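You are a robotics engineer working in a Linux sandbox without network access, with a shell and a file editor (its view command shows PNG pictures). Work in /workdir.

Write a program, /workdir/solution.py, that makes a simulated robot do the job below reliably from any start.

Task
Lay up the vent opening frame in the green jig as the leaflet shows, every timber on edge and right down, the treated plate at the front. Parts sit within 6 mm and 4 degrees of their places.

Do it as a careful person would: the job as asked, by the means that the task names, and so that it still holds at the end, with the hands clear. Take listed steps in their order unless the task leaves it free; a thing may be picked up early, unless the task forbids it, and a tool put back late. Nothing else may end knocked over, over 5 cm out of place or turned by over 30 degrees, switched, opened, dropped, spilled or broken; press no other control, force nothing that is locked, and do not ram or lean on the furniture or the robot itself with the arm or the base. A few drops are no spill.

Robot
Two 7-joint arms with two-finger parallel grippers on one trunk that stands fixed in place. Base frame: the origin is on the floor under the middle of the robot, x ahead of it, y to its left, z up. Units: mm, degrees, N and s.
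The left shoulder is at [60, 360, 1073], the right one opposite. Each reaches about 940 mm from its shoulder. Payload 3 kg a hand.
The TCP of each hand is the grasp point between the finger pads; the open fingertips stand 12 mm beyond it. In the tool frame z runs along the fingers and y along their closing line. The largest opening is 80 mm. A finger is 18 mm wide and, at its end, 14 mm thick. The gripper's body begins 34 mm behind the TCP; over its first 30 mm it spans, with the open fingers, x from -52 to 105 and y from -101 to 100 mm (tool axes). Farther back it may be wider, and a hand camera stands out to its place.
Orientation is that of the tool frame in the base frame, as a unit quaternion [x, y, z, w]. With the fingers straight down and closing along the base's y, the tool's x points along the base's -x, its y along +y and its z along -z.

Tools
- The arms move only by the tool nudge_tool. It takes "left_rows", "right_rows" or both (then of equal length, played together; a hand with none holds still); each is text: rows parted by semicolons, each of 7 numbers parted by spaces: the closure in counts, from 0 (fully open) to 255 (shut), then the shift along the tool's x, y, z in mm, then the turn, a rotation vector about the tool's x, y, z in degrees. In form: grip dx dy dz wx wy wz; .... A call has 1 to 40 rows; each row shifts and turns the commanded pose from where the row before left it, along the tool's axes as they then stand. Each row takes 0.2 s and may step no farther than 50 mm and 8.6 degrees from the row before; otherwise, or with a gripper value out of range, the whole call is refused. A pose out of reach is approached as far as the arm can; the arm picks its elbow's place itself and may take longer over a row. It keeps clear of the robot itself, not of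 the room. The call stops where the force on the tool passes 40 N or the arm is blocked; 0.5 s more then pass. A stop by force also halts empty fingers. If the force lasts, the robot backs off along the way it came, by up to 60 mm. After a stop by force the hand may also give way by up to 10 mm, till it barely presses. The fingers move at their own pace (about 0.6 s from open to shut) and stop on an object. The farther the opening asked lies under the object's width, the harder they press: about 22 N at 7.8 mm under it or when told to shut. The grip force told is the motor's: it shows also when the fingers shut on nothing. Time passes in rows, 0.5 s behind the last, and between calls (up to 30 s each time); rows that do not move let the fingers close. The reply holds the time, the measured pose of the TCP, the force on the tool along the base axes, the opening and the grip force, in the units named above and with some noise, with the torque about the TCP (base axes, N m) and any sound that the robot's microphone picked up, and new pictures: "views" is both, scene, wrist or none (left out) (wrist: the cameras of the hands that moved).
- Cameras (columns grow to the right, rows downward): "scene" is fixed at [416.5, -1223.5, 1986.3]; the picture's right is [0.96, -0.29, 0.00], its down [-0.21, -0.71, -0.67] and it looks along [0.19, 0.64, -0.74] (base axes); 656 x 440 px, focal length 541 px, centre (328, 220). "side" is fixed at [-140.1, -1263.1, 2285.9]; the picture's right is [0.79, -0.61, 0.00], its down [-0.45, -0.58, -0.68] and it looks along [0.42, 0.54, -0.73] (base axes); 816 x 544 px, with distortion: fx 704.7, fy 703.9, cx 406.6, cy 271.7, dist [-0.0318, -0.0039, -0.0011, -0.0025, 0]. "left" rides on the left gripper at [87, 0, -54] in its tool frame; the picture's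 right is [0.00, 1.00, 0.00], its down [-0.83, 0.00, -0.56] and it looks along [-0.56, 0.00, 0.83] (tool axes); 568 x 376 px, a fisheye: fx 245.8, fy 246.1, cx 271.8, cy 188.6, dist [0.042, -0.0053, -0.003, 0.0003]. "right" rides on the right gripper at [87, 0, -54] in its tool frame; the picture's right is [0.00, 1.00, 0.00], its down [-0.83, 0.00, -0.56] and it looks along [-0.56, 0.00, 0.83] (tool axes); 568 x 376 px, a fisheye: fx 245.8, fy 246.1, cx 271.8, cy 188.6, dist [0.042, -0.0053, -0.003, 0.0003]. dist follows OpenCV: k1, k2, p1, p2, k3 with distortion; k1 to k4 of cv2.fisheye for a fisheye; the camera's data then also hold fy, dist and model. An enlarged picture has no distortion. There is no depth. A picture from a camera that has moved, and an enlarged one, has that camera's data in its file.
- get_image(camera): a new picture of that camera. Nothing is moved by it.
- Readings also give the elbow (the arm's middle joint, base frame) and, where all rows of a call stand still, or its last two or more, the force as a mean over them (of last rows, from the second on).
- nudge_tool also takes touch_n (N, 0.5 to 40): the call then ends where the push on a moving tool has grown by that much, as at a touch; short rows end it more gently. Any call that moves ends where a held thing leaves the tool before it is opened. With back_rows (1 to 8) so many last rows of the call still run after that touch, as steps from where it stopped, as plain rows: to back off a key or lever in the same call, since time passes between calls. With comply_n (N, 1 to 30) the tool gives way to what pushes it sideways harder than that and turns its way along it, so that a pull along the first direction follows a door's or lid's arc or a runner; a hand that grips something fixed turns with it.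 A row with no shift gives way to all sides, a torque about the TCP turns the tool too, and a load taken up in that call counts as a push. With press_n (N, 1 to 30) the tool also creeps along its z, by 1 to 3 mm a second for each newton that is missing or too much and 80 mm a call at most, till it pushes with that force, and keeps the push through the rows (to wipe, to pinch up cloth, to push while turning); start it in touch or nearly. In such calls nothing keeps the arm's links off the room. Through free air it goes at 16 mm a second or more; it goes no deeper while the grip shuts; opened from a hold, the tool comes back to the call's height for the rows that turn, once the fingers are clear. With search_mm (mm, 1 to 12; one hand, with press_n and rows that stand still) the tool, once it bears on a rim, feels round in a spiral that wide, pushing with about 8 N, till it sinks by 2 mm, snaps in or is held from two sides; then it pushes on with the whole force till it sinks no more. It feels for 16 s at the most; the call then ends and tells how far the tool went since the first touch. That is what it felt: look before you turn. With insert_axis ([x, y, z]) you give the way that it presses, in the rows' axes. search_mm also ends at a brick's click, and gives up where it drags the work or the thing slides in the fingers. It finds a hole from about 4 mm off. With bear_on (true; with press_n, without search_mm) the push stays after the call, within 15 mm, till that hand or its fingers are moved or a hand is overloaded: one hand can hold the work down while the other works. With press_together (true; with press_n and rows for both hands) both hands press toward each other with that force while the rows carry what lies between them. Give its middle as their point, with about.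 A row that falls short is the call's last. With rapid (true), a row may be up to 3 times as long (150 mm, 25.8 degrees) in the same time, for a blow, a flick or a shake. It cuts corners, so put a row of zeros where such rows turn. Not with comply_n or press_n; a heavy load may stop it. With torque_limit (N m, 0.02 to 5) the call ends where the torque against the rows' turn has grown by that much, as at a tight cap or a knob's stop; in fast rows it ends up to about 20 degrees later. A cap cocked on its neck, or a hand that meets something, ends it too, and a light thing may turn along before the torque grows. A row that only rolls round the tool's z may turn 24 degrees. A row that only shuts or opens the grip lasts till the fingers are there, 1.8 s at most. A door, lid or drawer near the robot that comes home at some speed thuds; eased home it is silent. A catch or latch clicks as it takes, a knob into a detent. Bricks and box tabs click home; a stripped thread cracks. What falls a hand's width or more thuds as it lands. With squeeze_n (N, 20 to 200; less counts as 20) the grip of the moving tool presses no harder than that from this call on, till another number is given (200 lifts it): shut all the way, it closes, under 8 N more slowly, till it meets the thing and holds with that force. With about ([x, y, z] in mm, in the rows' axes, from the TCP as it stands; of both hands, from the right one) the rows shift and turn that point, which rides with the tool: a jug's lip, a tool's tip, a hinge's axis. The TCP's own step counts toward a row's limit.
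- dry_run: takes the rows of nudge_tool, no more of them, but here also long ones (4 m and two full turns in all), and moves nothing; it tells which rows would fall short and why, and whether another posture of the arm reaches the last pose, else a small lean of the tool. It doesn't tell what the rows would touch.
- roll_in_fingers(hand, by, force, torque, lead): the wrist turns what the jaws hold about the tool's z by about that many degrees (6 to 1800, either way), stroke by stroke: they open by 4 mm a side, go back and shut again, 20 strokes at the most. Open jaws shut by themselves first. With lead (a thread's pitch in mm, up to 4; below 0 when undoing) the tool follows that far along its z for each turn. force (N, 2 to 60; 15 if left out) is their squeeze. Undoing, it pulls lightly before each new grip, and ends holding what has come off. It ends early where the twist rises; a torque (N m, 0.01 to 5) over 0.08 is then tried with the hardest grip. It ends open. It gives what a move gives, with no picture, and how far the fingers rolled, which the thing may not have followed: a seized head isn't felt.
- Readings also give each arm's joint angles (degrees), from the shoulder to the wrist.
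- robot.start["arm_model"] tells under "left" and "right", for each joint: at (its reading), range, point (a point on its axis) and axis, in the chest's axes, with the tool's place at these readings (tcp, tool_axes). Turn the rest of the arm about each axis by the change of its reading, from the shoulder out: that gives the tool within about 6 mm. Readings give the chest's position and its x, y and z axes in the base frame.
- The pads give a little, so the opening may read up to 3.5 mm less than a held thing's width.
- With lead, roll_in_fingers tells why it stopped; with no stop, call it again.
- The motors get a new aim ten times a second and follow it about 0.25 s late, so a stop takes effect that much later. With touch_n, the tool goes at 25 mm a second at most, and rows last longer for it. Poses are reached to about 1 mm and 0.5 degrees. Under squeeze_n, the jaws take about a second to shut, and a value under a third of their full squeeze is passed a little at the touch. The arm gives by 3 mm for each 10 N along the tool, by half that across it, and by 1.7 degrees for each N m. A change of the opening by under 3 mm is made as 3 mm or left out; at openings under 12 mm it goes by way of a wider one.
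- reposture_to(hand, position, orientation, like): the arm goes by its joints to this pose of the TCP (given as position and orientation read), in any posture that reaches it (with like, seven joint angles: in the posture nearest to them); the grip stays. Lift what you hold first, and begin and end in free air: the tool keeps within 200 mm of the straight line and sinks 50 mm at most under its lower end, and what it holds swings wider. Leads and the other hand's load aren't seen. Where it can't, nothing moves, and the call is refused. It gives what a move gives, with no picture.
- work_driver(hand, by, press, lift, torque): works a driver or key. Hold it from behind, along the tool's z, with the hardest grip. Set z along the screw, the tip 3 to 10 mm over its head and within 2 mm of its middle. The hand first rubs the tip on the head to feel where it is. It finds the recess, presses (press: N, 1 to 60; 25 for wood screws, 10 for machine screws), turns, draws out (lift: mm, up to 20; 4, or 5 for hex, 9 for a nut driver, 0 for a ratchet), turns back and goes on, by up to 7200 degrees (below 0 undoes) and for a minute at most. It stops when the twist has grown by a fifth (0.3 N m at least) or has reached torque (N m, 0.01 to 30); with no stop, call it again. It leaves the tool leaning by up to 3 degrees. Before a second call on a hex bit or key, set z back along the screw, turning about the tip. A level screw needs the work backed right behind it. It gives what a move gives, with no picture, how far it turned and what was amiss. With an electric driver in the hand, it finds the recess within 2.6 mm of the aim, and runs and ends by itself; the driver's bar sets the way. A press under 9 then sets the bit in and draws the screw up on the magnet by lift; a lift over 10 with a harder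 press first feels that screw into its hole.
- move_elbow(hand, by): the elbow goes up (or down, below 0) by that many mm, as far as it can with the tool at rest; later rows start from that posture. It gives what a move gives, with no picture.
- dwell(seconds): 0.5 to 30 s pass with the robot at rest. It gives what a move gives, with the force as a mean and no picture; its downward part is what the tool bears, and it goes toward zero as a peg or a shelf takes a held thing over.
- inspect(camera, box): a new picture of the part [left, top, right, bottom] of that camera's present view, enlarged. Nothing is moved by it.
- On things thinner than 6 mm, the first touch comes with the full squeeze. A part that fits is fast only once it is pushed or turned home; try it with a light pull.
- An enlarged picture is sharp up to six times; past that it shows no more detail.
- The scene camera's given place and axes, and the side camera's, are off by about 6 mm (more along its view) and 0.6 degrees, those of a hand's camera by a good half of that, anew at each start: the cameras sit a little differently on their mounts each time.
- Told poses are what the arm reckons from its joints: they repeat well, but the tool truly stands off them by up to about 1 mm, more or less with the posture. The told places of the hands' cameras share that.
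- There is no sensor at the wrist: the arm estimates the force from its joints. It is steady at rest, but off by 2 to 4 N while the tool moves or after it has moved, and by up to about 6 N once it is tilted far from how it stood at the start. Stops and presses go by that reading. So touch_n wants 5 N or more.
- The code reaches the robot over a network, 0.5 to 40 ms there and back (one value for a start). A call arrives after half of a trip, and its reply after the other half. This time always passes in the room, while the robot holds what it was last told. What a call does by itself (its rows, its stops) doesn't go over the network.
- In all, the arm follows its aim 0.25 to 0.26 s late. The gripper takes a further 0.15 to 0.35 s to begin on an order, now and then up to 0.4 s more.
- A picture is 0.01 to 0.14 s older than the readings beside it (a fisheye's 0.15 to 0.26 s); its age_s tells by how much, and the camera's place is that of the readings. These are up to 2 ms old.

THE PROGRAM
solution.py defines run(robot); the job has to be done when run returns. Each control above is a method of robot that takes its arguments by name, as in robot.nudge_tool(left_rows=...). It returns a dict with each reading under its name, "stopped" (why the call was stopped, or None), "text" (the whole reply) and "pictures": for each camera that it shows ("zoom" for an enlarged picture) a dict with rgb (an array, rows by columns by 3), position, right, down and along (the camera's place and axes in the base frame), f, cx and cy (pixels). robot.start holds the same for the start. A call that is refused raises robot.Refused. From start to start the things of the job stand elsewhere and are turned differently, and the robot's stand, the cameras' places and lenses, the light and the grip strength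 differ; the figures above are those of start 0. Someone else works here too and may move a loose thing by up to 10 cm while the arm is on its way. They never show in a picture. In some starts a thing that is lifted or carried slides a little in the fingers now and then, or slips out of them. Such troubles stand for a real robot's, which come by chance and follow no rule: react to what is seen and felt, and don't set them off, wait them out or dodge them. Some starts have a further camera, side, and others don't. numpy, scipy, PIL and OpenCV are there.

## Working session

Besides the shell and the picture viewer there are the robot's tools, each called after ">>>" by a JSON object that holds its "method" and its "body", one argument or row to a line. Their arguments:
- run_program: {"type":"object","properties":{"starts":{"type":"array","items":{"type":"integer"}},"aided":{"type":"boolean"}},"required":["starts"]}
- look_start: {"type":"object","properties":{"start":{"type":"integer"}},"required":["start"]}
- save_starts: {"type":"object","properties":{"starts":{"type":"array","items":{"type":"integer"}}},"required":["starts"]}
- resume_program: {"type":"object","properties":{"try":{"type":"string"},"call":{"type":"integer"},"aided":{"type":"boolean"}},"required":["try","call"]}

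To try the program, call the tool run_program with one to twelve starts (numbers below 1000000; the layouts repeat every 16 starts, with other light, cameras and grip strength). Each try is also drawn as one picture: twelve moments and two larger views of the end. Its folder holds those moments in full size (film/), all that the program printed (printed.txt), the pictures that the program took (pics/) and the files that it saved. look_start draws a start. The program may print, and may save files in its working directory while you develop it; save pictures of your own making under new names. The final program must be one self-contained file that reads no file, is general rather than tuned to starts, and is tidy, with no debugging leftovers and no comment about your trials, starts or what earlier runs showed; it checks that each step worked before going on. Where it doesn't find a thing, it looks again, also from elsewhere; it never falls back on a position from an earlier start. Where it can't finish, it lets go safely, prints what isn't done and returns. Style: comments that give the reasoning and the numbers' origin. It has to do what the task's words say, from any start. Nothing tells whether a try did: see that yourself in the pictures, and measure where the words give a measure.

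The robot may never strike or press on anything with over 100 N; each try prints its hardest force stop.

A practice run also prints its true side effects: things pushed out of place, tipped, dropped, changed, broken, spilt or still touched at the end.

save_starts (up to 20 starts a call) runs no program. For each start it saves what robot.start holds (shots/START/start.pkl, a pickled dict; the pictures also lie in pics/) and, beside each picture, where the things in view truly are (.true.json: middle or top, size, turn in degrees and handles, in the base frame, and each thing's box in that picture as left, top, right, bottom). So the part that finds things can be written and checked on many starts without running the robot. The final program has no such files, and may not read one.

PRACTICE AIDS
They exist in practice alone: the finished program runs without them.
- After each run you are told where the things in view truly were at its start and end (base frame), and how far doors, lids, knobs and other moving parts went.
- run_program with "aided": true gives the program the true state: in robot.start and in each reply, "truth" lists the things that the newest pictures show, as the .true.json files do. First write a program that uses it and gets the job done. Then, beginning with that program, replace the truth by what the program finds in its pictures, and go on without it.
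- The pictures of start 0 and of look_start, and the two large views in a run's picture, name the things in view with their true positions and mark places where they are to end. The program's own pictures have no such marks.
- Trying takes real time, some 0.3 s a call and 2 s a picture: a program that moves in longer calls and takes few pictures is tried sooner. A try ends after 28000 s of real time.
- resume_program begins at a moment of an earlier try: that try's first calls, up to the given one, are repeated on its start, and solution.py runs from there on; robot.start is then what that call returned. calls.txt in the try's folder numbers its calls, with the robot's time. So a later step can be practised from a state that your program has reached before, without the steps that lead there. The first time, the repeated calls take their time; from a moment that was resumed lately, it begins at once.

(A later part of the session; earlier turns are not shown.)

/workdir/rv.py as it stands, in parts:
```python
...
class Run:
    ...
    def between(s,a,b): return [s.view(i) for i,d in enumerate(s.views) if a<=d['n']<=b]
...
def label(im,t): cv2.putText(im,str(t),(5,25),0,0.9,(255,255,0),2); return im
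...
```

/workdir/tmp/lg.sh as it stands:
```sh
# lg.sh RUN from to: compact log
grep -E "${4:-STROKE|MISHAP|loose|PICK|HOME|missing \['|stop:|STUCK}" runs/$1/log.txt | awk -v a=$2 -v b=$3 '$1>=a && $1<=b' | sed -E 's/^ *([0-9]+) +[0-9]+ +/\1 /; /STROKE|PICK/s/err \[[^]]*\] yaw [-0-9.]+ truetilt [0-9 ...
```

>>> {"method": "run_program", "body": {
  "starts": [450,461,459,462,463,454],
  "aided": true
}}

```text
start 450: the program ran to its end; ended at 1268 s after 705 calls; force stops 0; side effects: none; picture: runs/066_start450/film.png
truly, at the start (base frame, mm): treated sole plate middle [714.0, 256.0, 844.0], turned 2.0 degrees; top plate middle [781.0, -575.0, 844.0], turned 1.0 degrees; king stud middle [611.0, 177.0, 844.0], turned 3.0 degrees; king stud middle [813.0, -479.0, 844.0], turned 9.0 degrees; header piece middle [782.0, 331.0, 844.0], turned 1.0 degrees; header piece middle [710.0, -652.0, 844.0], turned 1.0 degrees; jack stud middle [598.0, 450.0, 844.0], turned 23.0 degrees; jack stud middle [859.0, 439.0, 844.0], turned -14.0 degrees; cripple block middle [915.0, 190.0, 844.0], turned -1.0 degrees; cripple block middle [592.0, -484.0, 844.0], turned -2.0 degrees; cripple block middle [485.0, -455.0, 844.0], turned -8.0 degrees; rough sill middle [735.0, -745.0, 844.0], turned 6.0 degrees
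truly, at the end (base frame, mm): treated sole plate middle [548.0, -151.0, 862.0], turned -90.0 degrees; top plate middle [873.0, -151.0, 862.0], turned 90.0 degrees; king stud middle [711.0, 72.0, 862.0], turned 0.0 degrees; king stud middle [711.0, -371.0, 862.0], turned 0.0 degrees; header piece middle [795.0, -150.0, 862.0], turned 90.0 degrees; header piece middle [833.0, -150.0, 862.0], turned 90.0 degrees; jack stud middle [673.0, 34.0, 862.0], turned 0.0 degrees; jack stud middle [670.0, -333.0, 862.0], turned 0.0 degrees; cripple block middle [602.0, -5.0, 862.0], turned 0.0 degrees; cripple block middle [604.0, -150.0, 862.0], turned 0.0 degrees; cripple block middle [602.0, -295.0, 862.0], turned 0.0 degrees; rough sill middle [659.0, -149.0, 862.0], turned 90.0 degrees
Looking again, as FORCED drop
Looking again, as FORCED drop
Looking again, as FORCED drop
The frame is laid up.
[100] MISHAP FORCED drop [ 62. 410. 139.]
[434] MISHAP FORCED drop [ -80. -200.  161.]
[466] MISHAP FORCED drop [ -84. -225.  160.]
[705] END 1019s real, 145 views, open 0

start 461: the program ran to its end; ended at 1224 s after 661 calls; force stops 0; side effects: none; picture: runs/066_start461/film.png
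truly, at the start (base frame, mm): treated sole plate middle [704.0, 265.0, 844.0], turned 0.0 degrees; top plate middle [731.0, -539.0, 844.0], turned 0.0 degrees; king stud middle [651.0, 187.0, 844.0], turned -4.0 degrees; king stud middle [849.0, -461.0, 844.0], turned 0.0 degrees; header piece middle [733.0, 334.0, 844.0], turned -3.0 degrees; header piece middle [763.0, -601.0, 844.0], turned -2.0 degrees; jack stud middle [611.0, 461.0, 844.0], turned 16.0 degrees; jack stud middle [879.0, 433.0, 844.0], turned 20.0 degrees; cripple block middle [913.0, 172.0, 844.0], turned -6.0 degrees; cripple block middle [629.0, -461.0, 844.0], turned 0.0 degrees; cripple block middle [523.0, -479.0, 844.0], turned 11.0 degrees; rough sill middle [624.0, -741.0, 844.0], turned 13.0 degrees
truly, at the end (base frame, mm): treated sole plate middle [548.0, -151.0, 862.0], turned -90.0 degrees; top plate middle [873.0, -151.0, 862.0], turned -90.0 degrees; king stud middle [710.0, 72.0, 862.0], turned 0.0 degrees; king stud middle [712.0, -373.0, 862.0], turned 0.0 degrees; header piece middle [795.0, -150.0, 862.0], turned 90.0 degrees; header piece middle [834.0, -149.0, 862.0], turned 90.0 degrees; jack stud middle [672.0, 33.0, 862.0], turned 0.0 degrees; jack stud middle [671.0, -333.0, 862.0], turned 0.0 degrees; cripple block middle [602.0, -150.0, 862.0], turned 180.0 degrees; cripple block middle [602.0, -6.0, 862.0], turned 0.0 degrees; cripple block middle [602.0, -294.0, 862.0], turned 0.0 degrees; rough sill middle [659.0, -150.0, 862.0], turned 90.0 degrees
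Looking again, as FORCED drop
Looking again, as a timber isn't where it was
Looking again, as FORCED drop
Looking again, as FORCED drop
The frame is laid up.
[100] MISHAP FORCED drop [101. 400. 140.]
[396] MISHAP a timber isn't where it was [-68. 354.  26.]
[462] MISHAP FORCED drop [ -78. -205.  160.]
[582] MISHAP FORCED drop [  3. 354.  50.]
[661] END 957s real, 140 views, open 0

start 459: the program ran to its end; ended at 2930 s after 1627 calls; force stops 0; side effects: none; picture: runs/066_start459/film.png
truly, at the start (base frame, mm): treated sole plate middle [694.0, 262.0, 844.0], turned -2.0 degrees; top plate middle [775.0, -552.0, 844.0], turned 2.0 degrees; king stud middle [635.0, 190.0, 844.0], turned 0.0 degrees; king stud middle [823.0, -470.0, 844.0], turned -1.0 degrees; header piece middle [652.0, 335.0, 844.0], turned 0.0 degrees; header piece middle [822.0, -637.0, 844.0], turned 3.0 degrees; jack stud middle [608.0, 409.0, 844.0], turned -3.0 degrees; jack stud middle [844.0, 455.0, 844.0], turned 9.0 degrees; cripple block middle [847.0, 171.0, 844.0], turned -13.0 degrees; cripple block middle [593.0, -463.0, 844.0], turned 1.0 degrees; cripple block middle [482.0, -466.0, 844.0], turned 0.0 degrees; rough sill middle [685.0, -742.0, 844.0], turned 9.0 degrees
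truly, at the end (base frame, mm): treated sole plate middle [548.0, -150.0, 862.0], turned -90.0 degrees; top plate middle [872.0, -150.0, 862.0], turned 90.0 degrees; king stud middle [711.0, 73.0, 862.0], turned 0.0 degrees; king stud middle [711.0, -372.0, 862.0], turned 0.0 degrees; header piece middle [796.0, -150.0, 862.0], turned 90.0 degrees; header piece middle [834.0, -150.0, 862.0], turned 90.0 degrees; jack stud middle [670.0, -334.0, 862.0], turned 0.0 degrees; jack stud middle [674.0, 35.0, 862.0], turned 0.0 degrees; cripple block middle [602.0, -150.0, 862.0], turned 0.0 degrees; cripple block middle [602.0, -295.0, 862.0], turned 0.0 degrees; cripple block middle [602.0, -5.0, 862.0], turned 0.0 degrees; rough sill middle [659.0, -150.0, 862.0], turned 90.0 degrees
Looking again, as the fingers met something
Looking again, as a timber isn't where it was
Looking again, as the header doesn't go into its place
Looking again, as a timber slipped from the fingers
Looking again, as others may have shifted where a timber was lifted
Looking again, as a timber slipped from the fingers
Looking again, as a timber slipped from the fingers
Looking again, as FORCED drop
Looking again, as FORCED drop
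The frame is laid up.
[460] MISHAP the header doesn't go into its place [123.   0.  44.]
[601] MISHAP a timber slipped from the fingers [ 96.  -1. 109.]
[1171] MISHAP others may have shifted where a timber was lifted [  11. -427.   53.]
[1273] MISHAP a timber slipped from the fingers [-102.  559.  119.]
[1414] MISHAP a timber slipped from the fingers [ -90. -316.   97.]
[1452] MISHAP FORCED drop [-108. -413.   49.]
[1492] MISHAP FORCED drop [ -89. -413.   48.]
[1627] END 2717s real, 352 views, open 0

start 462: the program ran to its end; ended at 1512 s after 822 calls; force stops 0; side effects: none; picture: runs/066_start462/film.png
truly, at the start (base frame, mm): treated sole plate middle [699.0, 250.0, 844.0], turned 1.0 degrees; top plate middle [840.0, -547.0, 844.0], turned 1.0 degrees; king stud middle [600.0, 189.0, 844.0], turned -1.0 degrees; king stud middle [830.0, -472.0, 844.0], turned 1.0 degrees; header piece middle [644.0, 350.0, 844.0], turned 0.0 degrees; header piece middle [813.0, -627.0, 844.0], turned 6.0 degrees; jack stud middle [602.0, 417.0, 844.0], turned -2.0 degrees; jack stud middle [878.0, 444.0, 844.0], turned -7.0 degrees; cripple block middle [873.0, 189.0, 844.0], turned 5.0 degrees; cripple block middle [615.0, -483.0, 844.0], turned 7.0 degrees; cripple block middle [509.0, -543.0, 844.0], turned -9.0 degrees; rough sill middle [706.0, -735.0, 844.0], turned 5.0 degrees
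truly, at the end (base frame, mm): treated sole plate middle [548.0, -150.0, 862.0], turned -90.0 degrees; top plate middle [873.0, -149.0, 862.0], turned 90.0 degrees; king stud middle [711.0, 73.0, 862.0], turned 0.0 degrees; king stud middle [711.0, -372.0, 862.0], turned 0.0 degrees; header piece middle [797.0, -148.0, 862.0], turned 90.0 degrees; header piece middle [835.0, -148.0, 862.0], turned 90.0 degrees; jack stud middle [671.0, 34.0, 862.0], turned 0.0 degrees; jack stud middle [671.0, -333.0, 862.0], turned 0.0 degrees; cripple block middle [602.0, -5.0, 862.0], turned 0.0 degrees; cripple block middle [602.0, -294.0, 862.0], turned -180.0 degrees; cripple block middle [603.0, -149.0, 862.0], turned 0.0 degrees; rough sill middle [660.0, -149.0, 862.0], turned 90.0 degrees
Looking again, as FORCED drop
Looking again, as FORCED drop
Looking again, as FORCED drop
The frame is laid up.
[402] MISHAP FORCED drop [ -80. -202.  161.]
[434] MISHAP FORCED drop [ -85. -284.  159.]
[540] MISHAP FORCED drop [  54. -400.   64.]
[822] END 1207s real, 169 views, open 0

start 463: the program ran to its end; ended at 1408 s after 771 calls; force stops 0; side effects: none; picture: runs/066_start463/film.png
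truly, at the start (base frame, mm): treated sole plate middle [770.0, 258.0, 844.0], turned 4.0 degrees; top plate middle [775.0, -551.0, 844.0], turned 2.0 degrees; king stud middle [640.0, 178.0, 844.0], turned -1.0 degrees; king stud middle [826.0, -473.0, 844.0], turned -1.0 degrees; header piece middle [699.0, 347.0, 844.0], turned 2.0 degrees; header piece middle [768.0, -644.0, 844.0], turned 2.0 degrees; jack stud middle [560.0, 448.0, 844.0], turned -18.0 degrees; jack stud middle [857.0, 454.0, 844.0], turned 28.0 degrees; cripple block middle [873.0, 173.0, 844.0], turned 1.0 degrees; cripple block middle [609.0, -481.0, 844.0], turned -9.0 degrees; cripple block middle [480.0, -497.0, 844.0], turned -2.0 degrees; rough sill middle [768.0, -729.0, 844.0], turned -8.0 degrees
truly, at the end (base frame, mm): treated sole plate middle [548.0, -151.0, 862.0], turned -90.0 degrees; top plate middle [873.0, -151.0, 862.0], turned 90.0 degrees; king stud middle [711.0, 72.0, 862.0], turned 0.0 degrees; king stud middle [711.0, -371.0, 862.0], turned 0.0 degrees; header piece middle [796.0, -149.0, 862.0], turned 90.0 degrees; header piece middle [834.0, -149.0, 862.0], turned 90.0 degrees; jack stud middle [674.0, 33.0, 862.0], turned 0.0 degrees; jack stud middle [671.0, -333.0, 862.0], turned 0.0 degrees; cripple block middle [602.0, -149.0, 862.0], turned 0.0 degrees; cripple block middle [602.0, -293.0, 862.0], turned 180.0 degrees; cripple block middle [602.0, -6.0, 862.0], turned 0.0 degrees; rough sill middle [660.0, -150.0, 862.0], turned 90.0 degrees
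Looking again, as a timber slipped from the fingers
Looking again, as a timber isn't where it was
Looking again, as FORCED drop
Looking again, as FORCED drop
Looking again, as FORCED drop
The frame is laid up.
[350] MISHAP a timber slipped from the fingers [-97. 363.  73.]
[453] MISHAP a timber isn't where it was [-132.  383.   25.]
[517] MISHAP FORCED drop [ -82. -227.  161.]
[551] MISHAP FORCED drop [ -83. -247.  160.]
[583] MISHAP FORCED drop [ -83. -242.  160.]
[771] END 1093s real, 164 views, open 0

start 454: the program ran to its end; ended at 1127 s after 623 calls; force stops 0; side effects: none; picture: runs/066_start454/film.png
truly, at the start (base frame, mm): treated sole plate middle [790.0, 253.0, 844.0], turned 2.0 degrees; top plate middle [769.0, -552.0, 844.0], turned 3.0 degrees; king stud middle [602.0, 187.0, 844.0], turned -1.0 degrees; king stud middle [821.0, -481.0, 844.0], turned 1.0 degrees; header piece middle [736.0, 337.0, 844.0], turned 0.0 degrees; header piece middle [677.0, -639.0, 844.0], turned -3.0 degrees; jack stud middle [566.0, 408.0, 844.0], turned -4.0 degrees; jack stud middle [790.0, 400.0, 844.0], turned 2.0 degrees; cripple block middle [917.0, 164.0, 844.0], turned 4.0 degrees; cripple block middle [596.0, -461.0, 844.0], turned -1.0 degrees; cripple block middle [505.0, -478.0, 844.0], turned 1.0 degrees; rough sill middle [749.0, -743.0, 844.0], turned -2.0 degrees
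truly, at the end (base frame, mm): treated sole plate middle [548.0, -150.0, 862.0], turned -90.0 degrees; top plate middle [872.0, -150.0, 862.0], turned 90.0 degrees; king stud middle [710.0, 73.0, 862.0], turned 0.0 degrees; king stud middle [711.0, -372.0, 862.0], turned 0.0 degrees; header piece middle [796.0, -151.0, 862.0], turned 90.0 degrees; header piece middle [834.0, -148.0, 862.0], turned 90.0 degrees; jack stud middle [671.0, -334.0, 862.0], turned 0.0 degrees; jack stud middle [671.0, 35.0, 862.0], turned 0.0 degrees; cripple block middle [603.0, -4.0, 862.0], turned 0.0 degrees; cripple block middle [602.0, -295.0, 862.0], turned 0.0 degrees; cripple block middle [603.0, -151.0, 862.0], turned 0.0 degrees; rough sill middle [660.0, -150.0, 862.0], turned 90.0 degrees
Looking again, as FORCED drop
Looking again, as FORCED drop
Looking again, as FORCED drop
The frame is laid up.
[100] MISHAP FORCED drop [116. 313.  51.]
[455] MISHAP FORCED drop [ 24. 336.  51.]
[487] MISHAP FORCED drop [-36. 241. 159.]
[623] END 908s real, 131 views, open 0
```

```bash
cd /workdir; sh tmp/lg.sh 066_start459 0 1700 "STROKE|MISHAP|loose|PICK|HOME|STUCK" | cut -c1-130
```

```text
88 PICK left sole plate [-17 412 26] h177 t0 d18 L0 u0 o52 r0 -> slot [-162 -2 123]
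118 PICK right top plate [63 -402 26] h2 t0 d18 L-5 u0 o52 r9 -> slot [151 2 125]
150 PICK right king stud [111 -320 26] h-0 t0 d18 L0 u0 o52 r0 -> slot [0 -219 174]
182 PICK left king stud [-75 340 26] h-0 t0 d18 L0 u0 o52 r0 -> slot [0 219 174]
214 PICK right header [110 -487 26] h3 t0 d18 L-10 u0 o52 r0 -> slot [92 1 174]
241 HOME right header [96 0 44] h-90 t0 err [-2 -4 -43] yaw 0 truetilt 13
244 MISHAP the fingers met something [96 0 44]
263 loose header [96 3 88] h90 t12 err [-1 -0 0] yaw 0 truetilt 13
263 PICK right header [96 3 88] h90 t12 d18 L0 u0 o52 r0 -> slot [92 1 174]
296 PICK right header [96 0 44] h-90 t0 d18 L0 u0 o52 r0 -> slot [92 1 174]
320 PICK right header [96 0 44] h-90 t0 d18 L5 u0 o52 r0 -> slot [92 1 174]
344 PICK right header [96 0 44] h-90 t0 d18 L0 u10 o52 r0 -> slot [92 1 174]
352 MISHAP a timber isn't where it was [97 0 44]
371 loose header [97 1 44] h-89 t0 err [-1 -0 0] yaw 0 truetilt 0
383 PICK right header [97 1 44] h-89 t0 d18 L5 u0 o52 r0 -> slot [92 1 174]
406 PICK right header [96 0 44] h-90 t0 d12 L-15 u0 o52 r0 -> slot [92 1 174]
460 MISHAP the header doesn't go into its place [123 0 44]
497 PICK right header [-12 -383 26] h-165 t0 d18 L0 u0 o52 r0 -> slot [92 1 174]
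520 PICK right header [96 0 44] h-90 t0 d18 L20 u-10 o52 r3 -> slot [89 1 175]
544 PICK right header [96 0 44] h-90 t0 d18 L0 u0 o52 r0 -> bench [-29 -382 26]
565 PICK right header [-28 -383 26] h-165 t0 d18 L-10 u0 o52 r0 -> slot [92 1 174]
589 PICK right header [96 0 44] h-90 t0 d18 L0 u0 o52 r0 -> bench [70 -367 26]
601 MISHAP a timber slipped from the fingers [96 -1 109]
622 loose header [94 -0 44] h90 t0 err [-1 0 0] yaw 0 truetilt 0
634 PICK right header [94 -0 44] h90 t0 d18 L0 u0 o52 r0 -> bench [-89 -397 26]
654 PICK right header [-88 -397 26] h15 t0 d18 L0 u0 o52 r0 -> slot [92 1 174]
678 PICK right header [96 0 44] h-90 t0 d18 L5 u0 o52 r0 -> bench [10 -397 26]
699 PICK right header [11 -397 26] h0 t0 d18 L0 u0 o52 r0 -> slot [92 1 174]
723 PICK right header [96 0 44] h-90 t0 d18 L5 u0 o52 r0 -> bench [-89 -427 26]
744 PICK right header [-88 -428 26] h0 t0 d18 L0 u0 o52 r0 -> slot [92 1 174]
768 PICK right header [96 0 44] h-90 t0 d18 L0 u0 o52 r0 -> bench [50 -427 26]
789 PICK right header [50 -426 26] h-150 t0 d18 L0 u0 o52 r0 -> slot [92 1 174]
813 PICK right header [96 0 44] h-90 t0 d18 L5 u0 o52 r0 -> bench [50 -427 26]
834 PICK right header [50 -428 26] h0 t0 d18 L0 u0 o52 r0 -> slot [92 1 174]
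858 PICK right header [96 0 44] h-90 t0 d18 L0 u0 o52 r0 -> bench [-29 -427 26]
879 PICK right header [-28 -428 26] h-150 t0 d18 L0 u0 o52 r0 -> slot [92 1 174]
903 PICK right header [96 0 44] h-90 t0 d18 L5 u0 o52 r0 -> bench [-89 -397 26]
924 PICK right header [-89 -397 26] h0 t0 d18 L0 u0 o52 r0 -> slot [92 1 174]
948 PICK right header [96 0 44] h-90 t0 d12 L0 u0 o52 r0 -> bench [50 -382 26]
968 PICK right header [51 -382 26] h-165 t0 d18 L0 u0 o52 r0 -> slot [92 1 174]
992 PICK right header [96 0 44] h-90 t0 d12 L0 u0 o52 r0 -> bench [-89 -427 26]
1012 PICK right header [-87 -427 26] h-150 t0 d18 L0 u0 o52 r0 -> slot [92 1 174]
1036 PICK right header [96 0 44] h-90 t0 d18 L5 u0 o52 r0 -> bench [-29 -397 26]
1057 PICK right header [-28 -398 26] h0 t0 d18 L0 u0 o52 r0 -> slot [92 1 174]
1081 PICK right header [96 0 44] h-90 t0 d18 L-5 u0 o52 r0 -> bench [10 -427 26]
1102 PICK right header [11 -427 26] h-150 t0 d18 L0 u0 o52 r0 -> slot [92 1 174]
1126 PICK right header [96 0 44] h-90 t0 d18 L5 u0 o52 r0 -> bench [10 -427 26]
1147 PICK right header [11 -427 26] h0 t0 d18 L0 u0 o52 r0 -> slot [92 1 174]
1171 MISHAP others may have shifted where a timber was lifted [11 -427 53]
1190 loose header [96 0 44] h-90 t0 err [-2 0 0] yaw 0 truetilt 0
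1196 HOME right header [96 0 44] h-90 t0 err [-2 0 0] yaw 0 truetilt 0
1207 PICK left header [-59 485 26] h0 t0 d18 L0 u0 o52 r0 -> bench [-129 352 26]
1229 PICK right header [-128 352 26] h15 t0 d12 L0 u0 o52 r0 -> slot [80 1 174]
1260 PICK left jack stud [-103 558 26] h176 t0 d12 L0 u0 o52 r0 -> slot [-39 179 174]
1273 MISHAP a timber slipped from the fingers [-102 559 119]
1292 loose jack stud [-101 555 26] h173 t0 err [-1 0 0] yaw 0 truetilt 0
1292 PICK left jack stud [132 604 26] h8 t0 d12 L-5 u0 o52 r0 -> slot [-39 179 174]
1321 PICK left jack stud [-101 555 26] h173 t0 d18 L0 u0 o52 r0 -> bench [-109 352 26]
1341 PICK right jack stud [-108 352 26] h180 t0 d12 L0 u0 o52 r0 -> slot [-39 -179 174]
1371 PICK right cripple [-117 -312 26] h1 t0 d12 L0 u0 o80 r0 -> slot [-76 -140 162]
1388 HOME right cripple [-80 -144 44] h180 t0 err [-1 1 0] yaw 0 truetilt 0
1400 PICK right cripple [-228 -316 26] h-0 t0 d12 L0 u0 o80 r0 -> slot [-76 140 162]
1414 MISHAP a timber slipped from the fingers [-90 -316 97]
1432 loose cripple [-100 -383 1] h-3 t90 err [-1 0 -0] yaw 0 truetilt 90
1432 PICK right cripple [-100 -383 1] h-3 t90 d44 L-69 u-0 o80 r0 -> bench [-109 -412 1]
1452 MISHAP FORCED drop [-108 -413 49]
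1472 loose cripple [-89 -381 -2] h-81 t89 err [-1 1 -3] yaw -0 truetilt 90
1472 PICK right cripple [-89 -381 -2] h-81 t89 d44 L-69 u-0 o80 r0 -> bench [-89 -412 1]
1492 MISHAP FORCED drop [-89 -413 48]
1512 loose cripple [-89 -383 1] h96 t90 err [-1 -0 0] yaw -0 truetilt 90
1512 PICK right cripple [-89 -383 1] h96 t90 d34 L-35 u0 o80 r0 -> bench [-89 -352 26]
1536 PICK right cripple [-89 -352 26] h180 t0 d12 L0 u0 o80 r0 -> slot [-76 140 162]
1555 HOME right cripple [-80 144 44] h180 t0 err [-1 0 0] yaw 0 truetilt 180
1567 PICK left cripple [136 320 26] h167 t0 d8 L-10 u0 o52 r0 -> slot [-103 0 162]
1593 PICK right sill [-26 -592 26] h8 t0 d12 L0 u0 o52 r0 -> slot [-48 1 174]
```

```bash
cd /workdir; awk '$1>=214 && $1<=296' runs/066_start459/log.txt | cut -c1-210; echo; awk '$1>=406 && $1<=497' runs/066_start459/log.txt | cut -c1-210
```

```text
 214   356   exam king stud [ -0.7 222.4  44.7] h180.0 t0.0 err [-0.7 -0.6  0.7] yaw -0.0 truetilt 0 clarity 0.80
 214   356 PICK right header [ 110.1 -487.    26.5] h3.1 t0.0 err [-1.9  0.   0.5] yaw 0.1 truetilt 0 d18 L-10 u0 o52 r0 -> slot [ 92.    1.7 174.4]
 219   367   fit 1 header [ 110.2 -486.6   26.5] h3.1 t0.0 err [-1.8  0.4  0.5] yaw 0.1 truetilt 0 clarity 0.87
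 223   370   fit 2 header [ 110.3 -486.9   26.5] h3.0 t0.0 err [-1.7  0.1  0.5] yaw -0.0 truetilt 0 clarity 0.84
 225   374   feel False tcp [ 110.  -487.1   53.7] F [0.3 1.8 0.6] 
 226   376   took 37.8 38.0 header [ 110.2 -487.1   26.4] h2.9 t0.2 err [-1.8 -0.1 -0.6] yaw -0.1 truetilt 0
 229   379   hold slide -1.0 swing -0.5 score 0.26
 232   387   hold slide 4.8 swing 15.6 score 0.29
 234   395   feel False tcp [ 96.   -2.2 146.4] F [-0.4  1.  -5. ] header [ 96.   -0.4 113.7] h90.0 t0.0 err [-1.  -5.4 -6.3] yaw 0.0 truetilt 16
 236   396   hold slide 5.5 swing 2.0 score 0.47
 237   399    stop: stopped in row 12 (right hand): the force on the tool changed by as much as was asked; the commanded pose now  [ 0.8  0.3 -3.1]
 237   399   feel True tcp [ 97.1  -3.2 114.4] F [ 0.8  0.3 -3.1] header [97.  -1.9 76.1] h90.1 t1.1 err [ -1.   -4.9 -11.9] yaw 0.1 truetilt 13
 239   400   hold slide 24.7 swing 14.8 score 0.33
 241   405 HOME right header [96.   0.  44.5] h-90.0 t0.0 err [ -2.   -4.  -43.5] yaw 0.0 truetilt 13
 244   411    stop: stopped in row 5 (right hand): the force on the tool changed by as much as was asked; the commanded pose now l [0.1 1.4 2.3]
 244   411   feel True tcp [ 61.9   1.2 112.9] F [0.1 1.4 2.3] 
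 244   411 MISHAP the fingers met something [96.  0. 44.]
 245   413 RESCAN [96.   0.  44.5] []
 263   439   fit 5 header [95.4 -3.9 44.5] h-89.2 t0.0 err [ -2.6  -7.9 -43.5] yaw 0.8 truetilt 13 clarity 0.10
 263   439   loose header [96.8  3.5 88.6] h90.2 t12.9 err [-1.2 -0.5  0.6] yaw 0.2 truetilt 13
 263   439   missing []
 263   439 PICK right header [96.8  3.5 88.6] h90.2 t12.9 err [-1.2 -0.5  0.6] yaw 0.2 truetilt 13 d18 L0 u0 o52 r0 -> slot [ 92.    1.7 174.4]
 275   465   fit 3 header [96.6  4.3 88.8] h90.2 t12.7 err [-1.4  0.3  0.8] yaw 0.2 truetilt 13 clarity 0.65
 280   471   fit 4 header [96.6  4.9 89. ] h90.2 t12.6 err [-1.4  0.9  1. ] yaw 0.2 truetilt 13 clarity 0.62
 282   475   feel False tcp [ 96.3  -1.5 115.3] F [ 1.6  0.6 -0.3] 
 283   477   took 37.8 38.0 header [96.5  4.8 88.9] h90.3 t12.6 err [-1.5  0.8  0.9] yaw 0.3 truetilt 13
 286   480   hold slide 0.8 swing 0.3 score 0.41
 289   483   hold slide 0.2 swing -0.3 score 0.34
 291   490   feel False tcp [ 96.7  -0.5 140.1] F [-0.6  3.2 -6.3] header [ 96.6  -0.  113. ] h89.9 t0.1 err [-1.4  1.   1. ] yaw -0.1 truetilt 0
 293   491   hold slide 0.8 swing 0.3 score 0.33
 294   496   feel False tcp [96.7 -0.4 72.1] F [-0.4  0.1  0.9] header [96.6  0.1 45. ] h89.9 t0.1 err [-1.4  1.1  0. ] yaw -0.1 truetilt 0
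 296   500 PICK right header [96.   0.  44.5] h-90.0 t0.0 err [-2.   1.   0.5] yaw 0.0 truetilt 0 d18 L0 u0 o52 r0 -> slot [ 92.    1.7 174.4]

 406   682 PICK right header [96.   0.  44.5] h-90.0 t0.0 err [-2.  -1.   0.5] yaw 0.0 truetilt 0 d12 L-15 u0 o52 r0 -> slot [ 92.    1.7 174.4]
 410   687   fit 1 header [96.8  0.9 44.5] h-90.3 t0.0 err [-1.2 -0.1  0.5] yaw -0.3 truetilt 0 clarity 0.81
 413   690   fit 2 header [96.6  0.9 44.5] h-90.2 t0.0 err [-1.4 -0.1  0.5] yaw -0.2 truetilt 0 clarity 0.53
 415   693   feel False tcp [96.5  0.8 77.8] F [-0.3 -0.8 -0.4] 
 416   695   took 37.8 37.9 header [96.6  0.8 44.4] h-90.4 t0.1 err [-1.4 -0.2 -0.6] yaw -0.4 truetilt 0
 419   698   hold slide 8.6 swing 15.2 score 0.35
 422   702   hold slide -0.2 swing 0.2 score 0.44
 424   709   feel False tcp [ 97.   -3.1 155.4] F [-1.4 -0.7 -5.5] header [ 96.9  -0.4 112.7] h-90.0 t0.1 err [ -1.1  -6.4 -10.3] yaw -0.0 truetilt 15
 426   710   hold slide -0.7 swing 0.3 score 0.41
 427   714    stop: stopped in row 12 (right hand): the force on the tool changed by as much as was asked; the commanded pose now  [-1.   0.2 -4.5]
 427   714   feel True tcp [ 97.6  -3.8 120.3] F [-1.   0.2 -4.5] header [97.6 -1.3 77.6] h-90.1 t0.2 err [ -1.4  -5.3 -10.4] yaw -0.1 truetilt 13
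 429   714   hold slide -3.3 swing -1.5 score 0.39
 432   719   hold slide -0.2 swing 0.0 score 0.40
 434   726   feel False tcp [ 98.1  -2.2 153.2] F [ 0.2  0.3 -4.9] header [ 98.1   0.7 113.7] h-90.1 t0.2 err [-0.9 -4.3 -7.3] yaw -0.1 truetilt 12
 436   727   hold slide -0.2 swing 0.0 score 0.42
 437   731    stop: stopped in row 11 (right hand): the force on the tool changed by as much as was asked; the commanded pose now  [ 1.4  0.8 -4.2]
 437   731   feel True tcp [ 98.9  -3.3 120.3] F [ 1.4  0.8 -4.2] header [99.  -0.  80.9] h-90.2 t0.8 err [-1.  -5.  -7.1] yaw -0.2 truetilt 13
 439   732   hold slide 0.8 swing 0.8 score 0.40
 442   736   hold slide 0.8 swing 0.5 score 0.40
 444   743   feel False tcp [ 93.6  -2.7 152.4] F [-1.3  0.7 -5.3] header [ 93.5   0.1 112.9] h-89.9 t0.1 err [-1.5 -4.9 -7.1] yaw 0.1 truetilt 12
 446   744   hold slide 0.8 swing 0.7 score 0.41
 447   747    stop: stopped in row 11 (right hand): the force on the tool changed by as much as was asked; the commanded pose now  [ 1.1  0.1 -4.1]
 447   747   feel True tcp [ 94.7  -3.1 120.6] F [ 1.1  0.1 -4.1] header [94.6 -0.1 81.2] h-89.8 t0.3 err [-1.4 -5.1 -6.8] yaw 0.2 truetilt 13
 449   748   hold slide 1.8 swing 0.8 score 0.40
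 452   752   hold slide 1.8 swing 1.0 score 0.39
 454   760   feel False tcp [ 96.2  -2.5 153.3] F [-0.1  0.4 -4.9] header [ 96.1   0.5 113.9] h-89.8 t0.3 err [-1.9 -4.5 -7.1] yaw 0.2 truetilt 13
 456   760   hold slide 1.8 swing 1.0 score 0.40
 457   764    stop: stopped in row 12 (right hand): the force on the tool changed by as much as was asked; the commanded pose now  [-1.  -0.4 -2.6]
 457   764   feel True tcp [ 97.2  -3.  120.9] F [-1.  -0.4 -2.6] header [97.1 -0.  81.5] h-90.0 t0.3 err [-0.9 -5.  -6.5] yaw 0.0 truetilt 13
 459   765   hold slide 1.8 swing 1.0 score 0.39
 460   768 MISHAP the header doesn't go into its place [123.   0.  44.]
 463   771   hold slide 2.0 swing 1.0 score 0.38
 466   780   hold slide 0.0 swing 0.0 score 0.46
 468   785    stop: stopped in row 6 (right hand): the force on the tool changed by as much as was asked; the commanded pose now l [ 0.3  0.8 -6.3]
 468   785   feel True tcp [ -13.8 -383.8   75.6] F [ 0.3  0.8 -6.3] header [ -12.9 -383.4   34.1] h-165.7 t2.4 err [-1.9 -0.4 -0.9] yaw 0.3 truetilt 2
 471   791 RESCAN [123.    0.   44.5] []
 491   817   missing []
 497   826   exam king stud [  -0.2 -219.8   44.7] h179.2 t0.1 err [-1.2  0.2  0.7] yaw 0.2 truetilt 0 clarity 0.91
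 497   826 PICK right header [ -12.9 -383.4   26.5] h-165.0 t0.0 err [-1.9 -0.4  0.5] yaw 1.0 truetilt 0 d18 L0 u0 o52 r0 -> slot [ 92.    1.7 174.4]
```

```bash
cd /workdir; grep -n "def in_fingers" -B2 -A50 src/d_timbers.py; grep -n "^def refine" -A75 src/d_timbers.py; grep -n "CLOSE\|WIDE" src/c_view.py; cat t_hand.py | head -50; cat tmp/raw.py | head -30; cat rv.py | head -40
```

```text
352-
353-
354:def in_fingers(held, view, pushed):
355-    """Where a held timber sits now, from a view in the tool's frame, and how well that fits.
356-
357-    The pads fix its side faces, so it can only have swung between them, or slid down, or
358-    up if it was pushed. This shows in the width and taper of its top face, which is some
359-    50 mm from the camera.
360-    """
361-    points, along, one, other, chamfer = outline(held.kind, 64)
362-    top = (np.maximum(one[:, 2], other[:, 2]) > 0) & (abs(points[:, 0]) < 150)
363-    upward = one[:, 2:] > 0
364-    outer = (points - chamfer * np.where(upward, one, other))[top]
365-    inner = (points - chamfer * np.where(upward, other, one))[top]
366-    down = -held.pose.R[:, 2]
367-
368-    def best(slides, swings, skews):
369-        # A little sideways play takes up what is left of the camera's mounting error.
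370-        play = np.outer(np.arange(-0.9, 1, 0.3), Y)
371-        moves = (np.outer(slides, down)[:, None] + play).reshape(-1, 1, 3)
372-        found = []
373-        for swing, skew in itertools.product(swings, skews):
374-            swung = Pose(R=turn(Y, swing) @ turn(down, skew)) @ held.pose
375-            way = along[top] @ swung.R.T
376-            outline_seen, seen = view.support(swung.apply(outer) + moves, way)
377-            chamfer_seen, _ = view.support(swung.apply(inner) + moves, way)
378-            scores = ((2 * outline_seen + chamfer_seen) * seen).sum(1) / (3 * seen.sum(1) + 30)
379-            k = scores.argmax()
380-            found.append((scores[k] * (1 - abs(swing) / 60), moves[k, 0] @ down, swing))
381-        return max(found)
382-
383-    _, slide, swing = best(np.arange(-8 if pushed else -1, 24, 0.5), np.arange(-15, 15.1, 0.5), [0])
384-    score, slide, swing = best(slide + np.arange(-2, 2.1, 0.25), swing + np.arange(-2, 2.1, 0.2),
385-                               np.arange(-0.6, 0.7, 0.2))
386-    return held.at((Pose(R=turn(Y, swing)) @ held.pose).shifted(slide * down)), score
387-
75:def refine(timber, views, blockers=(), spans=(6, 4, 2.5), free=(0, 1, 2, 3, 4, 5), most=16):
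76-    """Moves the timber till its edges lie on those in the views.
77-
78-    Only the free ones of its six motions are fitted. Also returns the clarity (0 to 1) of
79-    the faintest of the four edges round its upper face; three of them must be in view.
80-    """
81-    points, along, one, other, chamfer = outline(timber.kind, most)
82-    pose, basis = timber.pose, np.eye(6)[list(free)]
83-    for span in spans:
84-        found, hits, looks = [], np.zeros(len(points)), np.zeros(len(points))
85-        upper = np.maximum(one @ pose.R[2], other @ pose.R[2]) > 0.6
86-        for view in views:
87-            sight = unit(pose.local(view.camera.p) - points)
88-            first, second = ((sight * face).sum(1, keepdims=True) for face in (one, other))
89-            # A chamfer has two edges. Both are looked for together, if both can be seen.
90-            a, b = points - chamfer * other, points - chamfer * one
91-            bevel = first + second > 0
92-            a, b = np.where(bevel | (first > 0), a, b), np.where(bevel | (second > 0), b, a)
93-            seen = (np.maximum(first, second)[:, 0] > 0.03) & view.shows(pose.apply(a), blockers)
94-            if not seen.any():
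95-                continue
96-            way = along[seen] @ pose.R.T
97-            pixels, normal, offsets, slopes = view.slopes(pose.apply(a[seen]), way, span)
98-            twin = view.slopes(pose.apply(b[seen]), way, span)[3]
99-            strength = sum(np.sqrt(np.linalg.norm(s, axis=-1)) for s in (slopes, twin)) / 2
100-            shift, height = peaks(offsets, strength)
101-            sure = height ** 4 / (height ** 4 + FAINT ** 2)
102-            hits[seen] += sure
103-            looks[seen] += 1
104-            found.append((view, a[seen], pixels + shift[:, None] * normal,
105-                          normal * (sure * np.where(upper[seen], 1.0, 0.5))[:, None]))
106-        if not found:
107-            return timber, 0.0
108-
109-        def residuals(x):
110-            moved = pose.nudged(x @ basis)
111-            return np.concatenate([((view.project(moved.apply(a)) - pixels) * normal).sum(1)
112-                                   for view, a, pixels, normal in found])
113-
114-        pose = pose.nudged(robust_fit(residuals, np.zeros(len(basis)), span / 4, 0.1) @ basis)
115-    axis = abs(pose.R[2]).argmax()
116-    face = (one + other)[:, axis] * pose.R[2, axis] > 0
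117-    # A ridge, or a joint with a flush neighbour, may hardly show: it has the benefit of the doubt.
118-    flush = distances(pose.apply(points + 5 * (one + other)) - 9 * Z, [TABLE, *blockers]) < 0
119-    hits = np.maximum(hits, 0.3 * looks * (flush | (abs((one - other) @ pose.R[2]) < 0.5)))
120-    edges = [face & ((one + other) @ way > 0) for i in range(3) if i != axis
121-             for way in (np.eye(3)[i], -np.eye(3)[i])]
122-    clarities = [hits[edge].sum() / looks[edge].sum() for edge in edges if looks[edge].sum() > 1]
123-    return timber.at(pose), min(clarities) if len(clarities) > 2 else 0.0
124-
125-
126-def straight_edges(views, region):
127-    """The straight edges within the region that several views agree on, best first.
128-
129-    An edge in one view spans a plane; two such planes meet in a line, which the other
130-    views must bear out. Each comes as its two end points.
131-    """
132-    fans = []
133-    for view in views:
134-        gray = np.clip((view.log[..., 1:].mean(-1) - 2.5) * 80, 0, 255).astype(np.uint8)
135-        ends = cv2.createLineSegmentDetector(cv2.LSD_REFINE_STD, 0.8, 0.6, 1.0).detect(gray)[0]
136-        ends = np.zeros((0, 2, 2)) if ends is None else ends.reshape(-1, 2, 2)
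137-        long = np.linalg.norm(ends[:, 0] - ends[:, 1], axis=1) > 22
138-        fans.append(unit(view.rays(ends[long & (view.free[view.index(ends.mean(1))] > 0)])))
139-    lines = []
140-    for (one, rays), (other, others) in itertools.permutations(zip(views, fans), 2):
141-        normals = unit(np.cross(others[:, 0], others[:, 1]))
142-        depth = (normals @ (other.camera.p - one.camera.p)) / (rays @ normals.T + 1e-9)
143-        ends = one.camera.p + depth.transpose(0, 2, 1)[..., None] * rays[:, None]
144-        sight = unit(ends.mean(2) - other.camera.p)
145-        spread = (others[:, 0] * others[:, 1]).sum(-1)
146-        within = (sight[..., None, :] * others).sum(-1).min(-1) > spread
147-        across = abs(unit(np.cross(rays[:, 0], rays[:, 1])) @ normals.T) < np.cos(np.radians(6))
148-        inside = (abs(region.pose.local(ends)) < region.half).all((-1, -2))
149-        # A timber that leans on the frame may slope by some 50 degrees.
150-        lying = abs(unit(ends[:, :, 1] - ends[:, :, 0])[..., 2]) < np.sin(np.radians(58))
5:WIDE, CLOSE = [100, 0, 444, 300], [130, 20, 414, 304]
import lib
from lib import *; from data import *; import time,sys
np.set_printoptions(suppress=True,linewidth=200,precision=1)
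lib.CHAMFER=float(sys.argv[1]); O=[]; G=[]
for s in (0,1,3,5,6,9,10,13):
    D=load(s); cal=cals(s)
    for k,n in enumerate(['treated sole plate','top plate','king stud','cripple block','header piece','jack stud']):
        if f'shut{k}' not in D: continue
        d=D[f'shut{k}']; tool=Pose(*d['tool']); x=min([x for x in d['truth'] if x['name']==n],key=lambda x:np.linalg.norm(x['centre']-tool.p))
        fr=Pose(*cal[d['hand']][:2]); c=np.array(x['centre'])-J0; c[2]=26.5
        if x['tilt']>2: continue
        V=[view(D,f'{a}{k}',cal) for a in('end','hover')]
        b,sh=refine(Box.timber(KIND[n],Pose(c,turn(Z,x['yaw']))),V,free=(0,1,5)); G.append((k==0,greenness(b,V)))
        h=(fr.inv()@tool).inv()@b.pose; held=b.at(Pose(h.p*[1,0,1],DOWN))
        for a in('shut','held'):
            if f'{a}{k}' not in D: continue
            d=D[f'{a}{k}']; tool=Pose(*d['tool']); v=View(d['pic'],tool.p,d['width'],tool,cal[d['hand']][2])
            f,best=in_fingers(held,v); r=((f.pose.p-held.pose.p)[2],turn_of(f.pose.R@DOWN.T)[1],best); O.append(r)
            if abs(r[0])>1.6 or abs(r[1])>.9 or best<.33: print(s,n,a,np.array(r)*[1,1,10])
O=np.array(O); print(sys.argv[1],'median',np.median(O,0).round(2)*[1,1,10],'green',min(g for i,g in G if i),max(g for i,g in G if not i))
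# views of a plain run, with the calibration of a logged run of the same start
import sys; sys.path.insert(0,'/workdir')
import json,glob,cv2,numpy as np,lib,rv,os
from lib import *
os.chdir('/workdir'); np.set_printoptions(suppress=True,linewidth=200,precision=1)
def axes(m): return Rotation.from_matrix(np.array([m['right'],m['down'],m['along']]).T).as_matrix()
def raw(run,logged,nums,hand,opening=80):
    r=rv.Run(logged); p,R,err=r.states[0]['arms'][hand][:3]
    ds=[d for d in r.views if np.allclose(d['error'],err)]
    off=np.median([(d['tcp']-d['meta']['position'])@axes(d['meta']) for d in ds],0)
    V=[]
    for n in nums:
        m=json.load(open(f'runs/{run}/pics/{n:03d}_zoom.json')); rgb=cv2.imread(f'runs/{run}/pics/{n:03d}_zoom.png')[:,:,::-1].copy()
        v=View(dict(m,rgb=rgb),np.array(m['position'])+axes(m)@off,opening,Pose(p,R),err); v.rgb=rgb; v.n=n; V.append(v)
    return r,V
# rebuild the Views of a debug run
import pickle,glob,numpy as np,cv2,lib
from data import sheet,draw,KIND,J0
class Run:
    def __init__(s,d):
        s.d=d if '/' in d else 'runs/'+d; D=pickle.load(open(s.d+'/dbg.pkl','rb')); s.views,s.states=D['views'],D['states']
        s.files=sorted(glob.glob(s.d+'/pics/*_zoom.png'),key=lambda f:int(f.split('/')[-1].split('_')[0]))[-len(s.views):]
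    def view(s,i):
        d=s.views[i]; pic=dict(d['meta'],rgb=cv2.imread(s.files[i])[:,:,::-1].copy())
        v=lib.View(pic,d['tcp'],d['opening'],lib.Pose(*d['frame']),d['error']); v.rgb=pic['rgb']; v.n=d['n']; v.stack=d['stack']; v.truth=d['truth']; return v
    def between(s,a,b): return [s.view(i) for i,d in enumerate(s.views) if a<=d['n']<=b]
    def tagged(s,t): return [s.view(i) for i,d in enumerate(s.views) if t in d['stack']]
    def timbers(s,n):
        st=[x for x in s.states if x['n']<=n][-1]; return [lib.Box.timber(k,lib.Pose(p,R)) for k,p,R in st['timbers']]
def label(im,t): cv2.putText(im,str(t),(5,25),0,0.9,(255,255,0),2); return im
if __name__=='__main__':
    import sys
    r=Run(sys.argv[1]); a,b=int(sys.argv[2]),int(sys.argv[3]); V=r.between(a,b); T=r.timbers(int(sys.argv[4])) if len(sys.argv)>4 else []
    sheet([label(draw(v,T),f'{v.n} {v.camera.p.round()}') for v in V],'a',min(len(V),4),420 if len(V)>3 else 540)
def dots(v,t,B=()):
    im=v.rgb.copy(); P,A,one,other,ch=lib.outline(t.kind,32); R=t.pose.R; P=t.pose.apply(P-0.4*ch*(one+other)); s,seen=v.support(P,A@R.T); sight=v.camera.p-P
    seen&=((sight*(one@R.T)).sum(1)>0)|((sight*(other@R.T)).sum(1)>0); seen&=~lib.hidden(P,v.camera.p,B,margin=3,skip=0)
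    for q,x in zip(v.project(P)[seen],s[seen]): cv2.circle(im,tuple(q.astype(int).tolist()),3,(255,0,0) if x<.15 else (255,200,0) if x<.4 else (0,160,0),-1)
    return im
```

```bash
cd /workdir; ls runs/*/dbg.pkl | wc -l; cat runs/0{47,48,51,55,56,66}_*/log.txt | grep -c "hold slide"; for f in runs/0{25,26,4?,5?,66}_*/log.txt; do awk -v f=${f:5:13} '/PICK/{k=$5; L=$0; sub(/.* L/,"L",L); sub(/ u.*/,"",L)} /hold slide/{ if(($7>2.5||$7<-2.5)&&$9>=0.25) print f,$1,k,L,$5,$7,$9}' $f; done | head -70; grep -n "def support" -A22 src/c_view.py; grep -n "def slopes" -A22 src/c_view.py; sed -n 1,32p src/d_timbers.py
```

```text
140
2085
025_start32/l 104 sole L0 1.5 2.9 0.37
025_start34/l 310 header L0 2.2 3.9 0.36
025_start34/l 314 header L0 -1.1 -3.4 0.39
046_start65/l 153 sole L0 0.2 -3.3 0.33
046_start65/l 160 sole L0 0.2 -4.2 0.32
046_start65/l 181 sole L0 -1.6 -3.1 0.33
046_start65/l 274 sole L10 0.7 -3.8 0.38
046_start65/l 281 sole L10 2.2 -2.6 0.37
046_start65/l 288 sole L10 1.0 -2.8 0.38
046_start65/l 386 sole L0 2.5 -3.3 0.31
046_start65/l 393 sole L0 0.5 -3.5 0.32
046_start65/l 400 sole L0 1.2 -3.0 0.32
046_start65/l 414 sole L0 0.2 -2.6 0.36
046_start72/l 143 top L5 2.0 -2.8 0.28
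046_start72/l 150 top L5 9.7 -3.5 0.30
048_start89/l 160 top L-15 1.2 11.2 0.34
048_start89/l 167 top L-15 11.4 7.7 0.37
048_start90/l 112 sole L0 0.2 -2.9 0.37
048_start90/l 119 sole L0 2.2 -3.1 0.37
048_start90/l 126 sole L0 3.5 -3.5 0.38
048_start90/l 133 sole L0 0.7 -2.8 0.43
055_start300/ 519 jack L-15 13.4 11.0 0.28
055_start302/ 642 jack L-20 -1.1 5.7 0.42
066_start459/ 232 header L-10 4.8 15.6 0.29
066_start459/ 239 header L-10 24.7 14.8 0.33
066_start459/ 419 header L-15 8.6 15.2 0.35
96:    def support(self, points, along):
97-        """How surely edges pass the points in these directions, and which are in view."""
98-        pixels = self.project(points)
99-        step = self.project(points + along) - pixels
100-        k = np.rint(np.arctan2(step[..., 1], step[..., 0]) * TURNS / np.pi).astype(int) % TURNS
101-        row, column = self.index(pixels)
102-        return self.edge_maps()[k, row, column], self.free[row, column] > 0
103-
104-
105-def peaks(offsets, strength):
106-    """The place and height of each row's best peak; those near the middle are preferred."""
107-    rows = np.arange(len(strength))
108-    weighted = strength * np.exp(-0.7 * (offsets / offsets[-1]) ** 2)
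109-    inner = strength[:, 1:-1]
110-    crest = (inner >= strength[:, :-2]) & (inner >= strength[:, 2:])
111-    k = (weighted[:, 1:-1] * crest).argmax(1) + 1
112-    before, top, after = (strength[rows, k + i] for i in (-1, 0, 1))
113-    shift = np.clip((before - after) / (2 * (before - 2 * top + after) - 1e-9), -1, 1)
114-    return offsets[k] + shift * (offsets[1] - offsets[0]), top * crest[rows, k - 1]
115-
116-
117-def robust_fit(residuals, start, scale, stiffness):
118-    """Least squares that discounts residuals beyond scale; stiffness holds weak unknowns."""
67:    def slopes(self, points, along, span):
68-        """The colour's slope across edges through the points, at offsets up to span pixels.
69-
70-        Returns the edges' pixels and normals, the offsets, and the slopes at these.
71-        """
72-        pixels = self.project(points)
73-        tangent = unit(self.project(points + along) - pixels)
74-        normal = tangent[:, ::-1] * (1, -1)
75-        offsets = np.linspace(-span - 1, span + 1, int(4 * span) + 5)
76-        line = pixels[:, None] + offsets[:, None] * normal[:, None]
77-        profile = np.mean([self.colours(line + k * tangent[:, None]) for k in range(-4, 5, 2)], 0)
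78-        return pixels, normal, offsets[2:-2], (profile[:, 4:] - profile[:, :-4]) / 2
79-
80-    def edge_maps(self):
81-        """For each of TURNS directions, how surely (0 to 1) an edge passes each pixel."""
82-        if self.maps is None:
83-            # Pale wood in bright light comes out nearly white, so the highlights are spread.
84-            tones = self.log + 0.5 * np.exp(6 * (self.log - WHITE))
85-            gx, gy = (cv2.Sobel(tones, -1, *d) / 8 for d in ((1, 0), (0, 1)))
86-            xx, xy, yy = (cv2.GaussianBlur(g.sum(-1), (0, 0), 1.0)
87-                          for g in (gx * gx, gx * gy, gy * gy))
88-            power = np.hypot(xx - yy, 2 * xy)
89-            direction = np.arctan2(2 * xy, xx - yy) / 2 + np.pi / 2

# ---------------------------------------------------------------- finding timbers

CLEAR = 0.25                    # least clarity of a timber's edges for it to count as seen
SHARP = 0.45                    # the same in a close look, where 99 in 100 true fits have more
BACKED = 0.25                   # least backing for it to count as found


@functools.lru_cache(None)
def outline(kind, most=16):
    """Points along a timber's 12 edges, in its own frame; at most so many on each.

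    With them come the edge's direction, the normals of its two faces and its chamfer.
    A cripple is a short length of 2x4 with its grain, and so its chamfers, upright.
    """
    half, grain, rows = Box.timber(kind).half, 2 if kind == "cripple" else 0, []
    for axis, s, t in itertools.product(range(3), (-1, 1), (-1, 1)):
        along, one, other = np.roll(np.eye(3), -axis, 0) * [[1], [s], [t]]
        reach = half[axis] - 7
        for u in np.linspace(-reach, reach, int(np.clip(reach / 7 * most / 16, most / 4, most))):
            rows.append([(one + other) * half + u * along, along, one, other,
                         np.full(3, CHAMFER * (axis == grain))])
    return np.array(rows).transpose(1, 0, 2)


def evidence(kind, p, R, views, blockers=(), only=slice(None)):
    """For each pose (p, R): the support that the views give each edge point, and its weight.

    The edges round the upper face count most: the others are often shaded or covered. A ridge
    between two faces that take the light alike shows only where it is part of the silhouette.
    """
    points, along, one, other, chamfer = (a[only] for a in outline(kind))
```

```bash
cd /workdir; python - <<'E'
import rv,cv2,numpy as np
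r=rv.Run('066_start459'); V=[v for n in (229,232,236,286,289,419,422,426) for v in r.between(n,n)]
ims=[rv.label(cv2.resize(v.rgb,(480,480)),v.n) for v in V]
cv2.imwrite('pics/a.png',np.vstack([np.hstack(ims[:4]),np.hstack(ims[4:])])[:,:,::-1])
E
```

```text
(no output)
```

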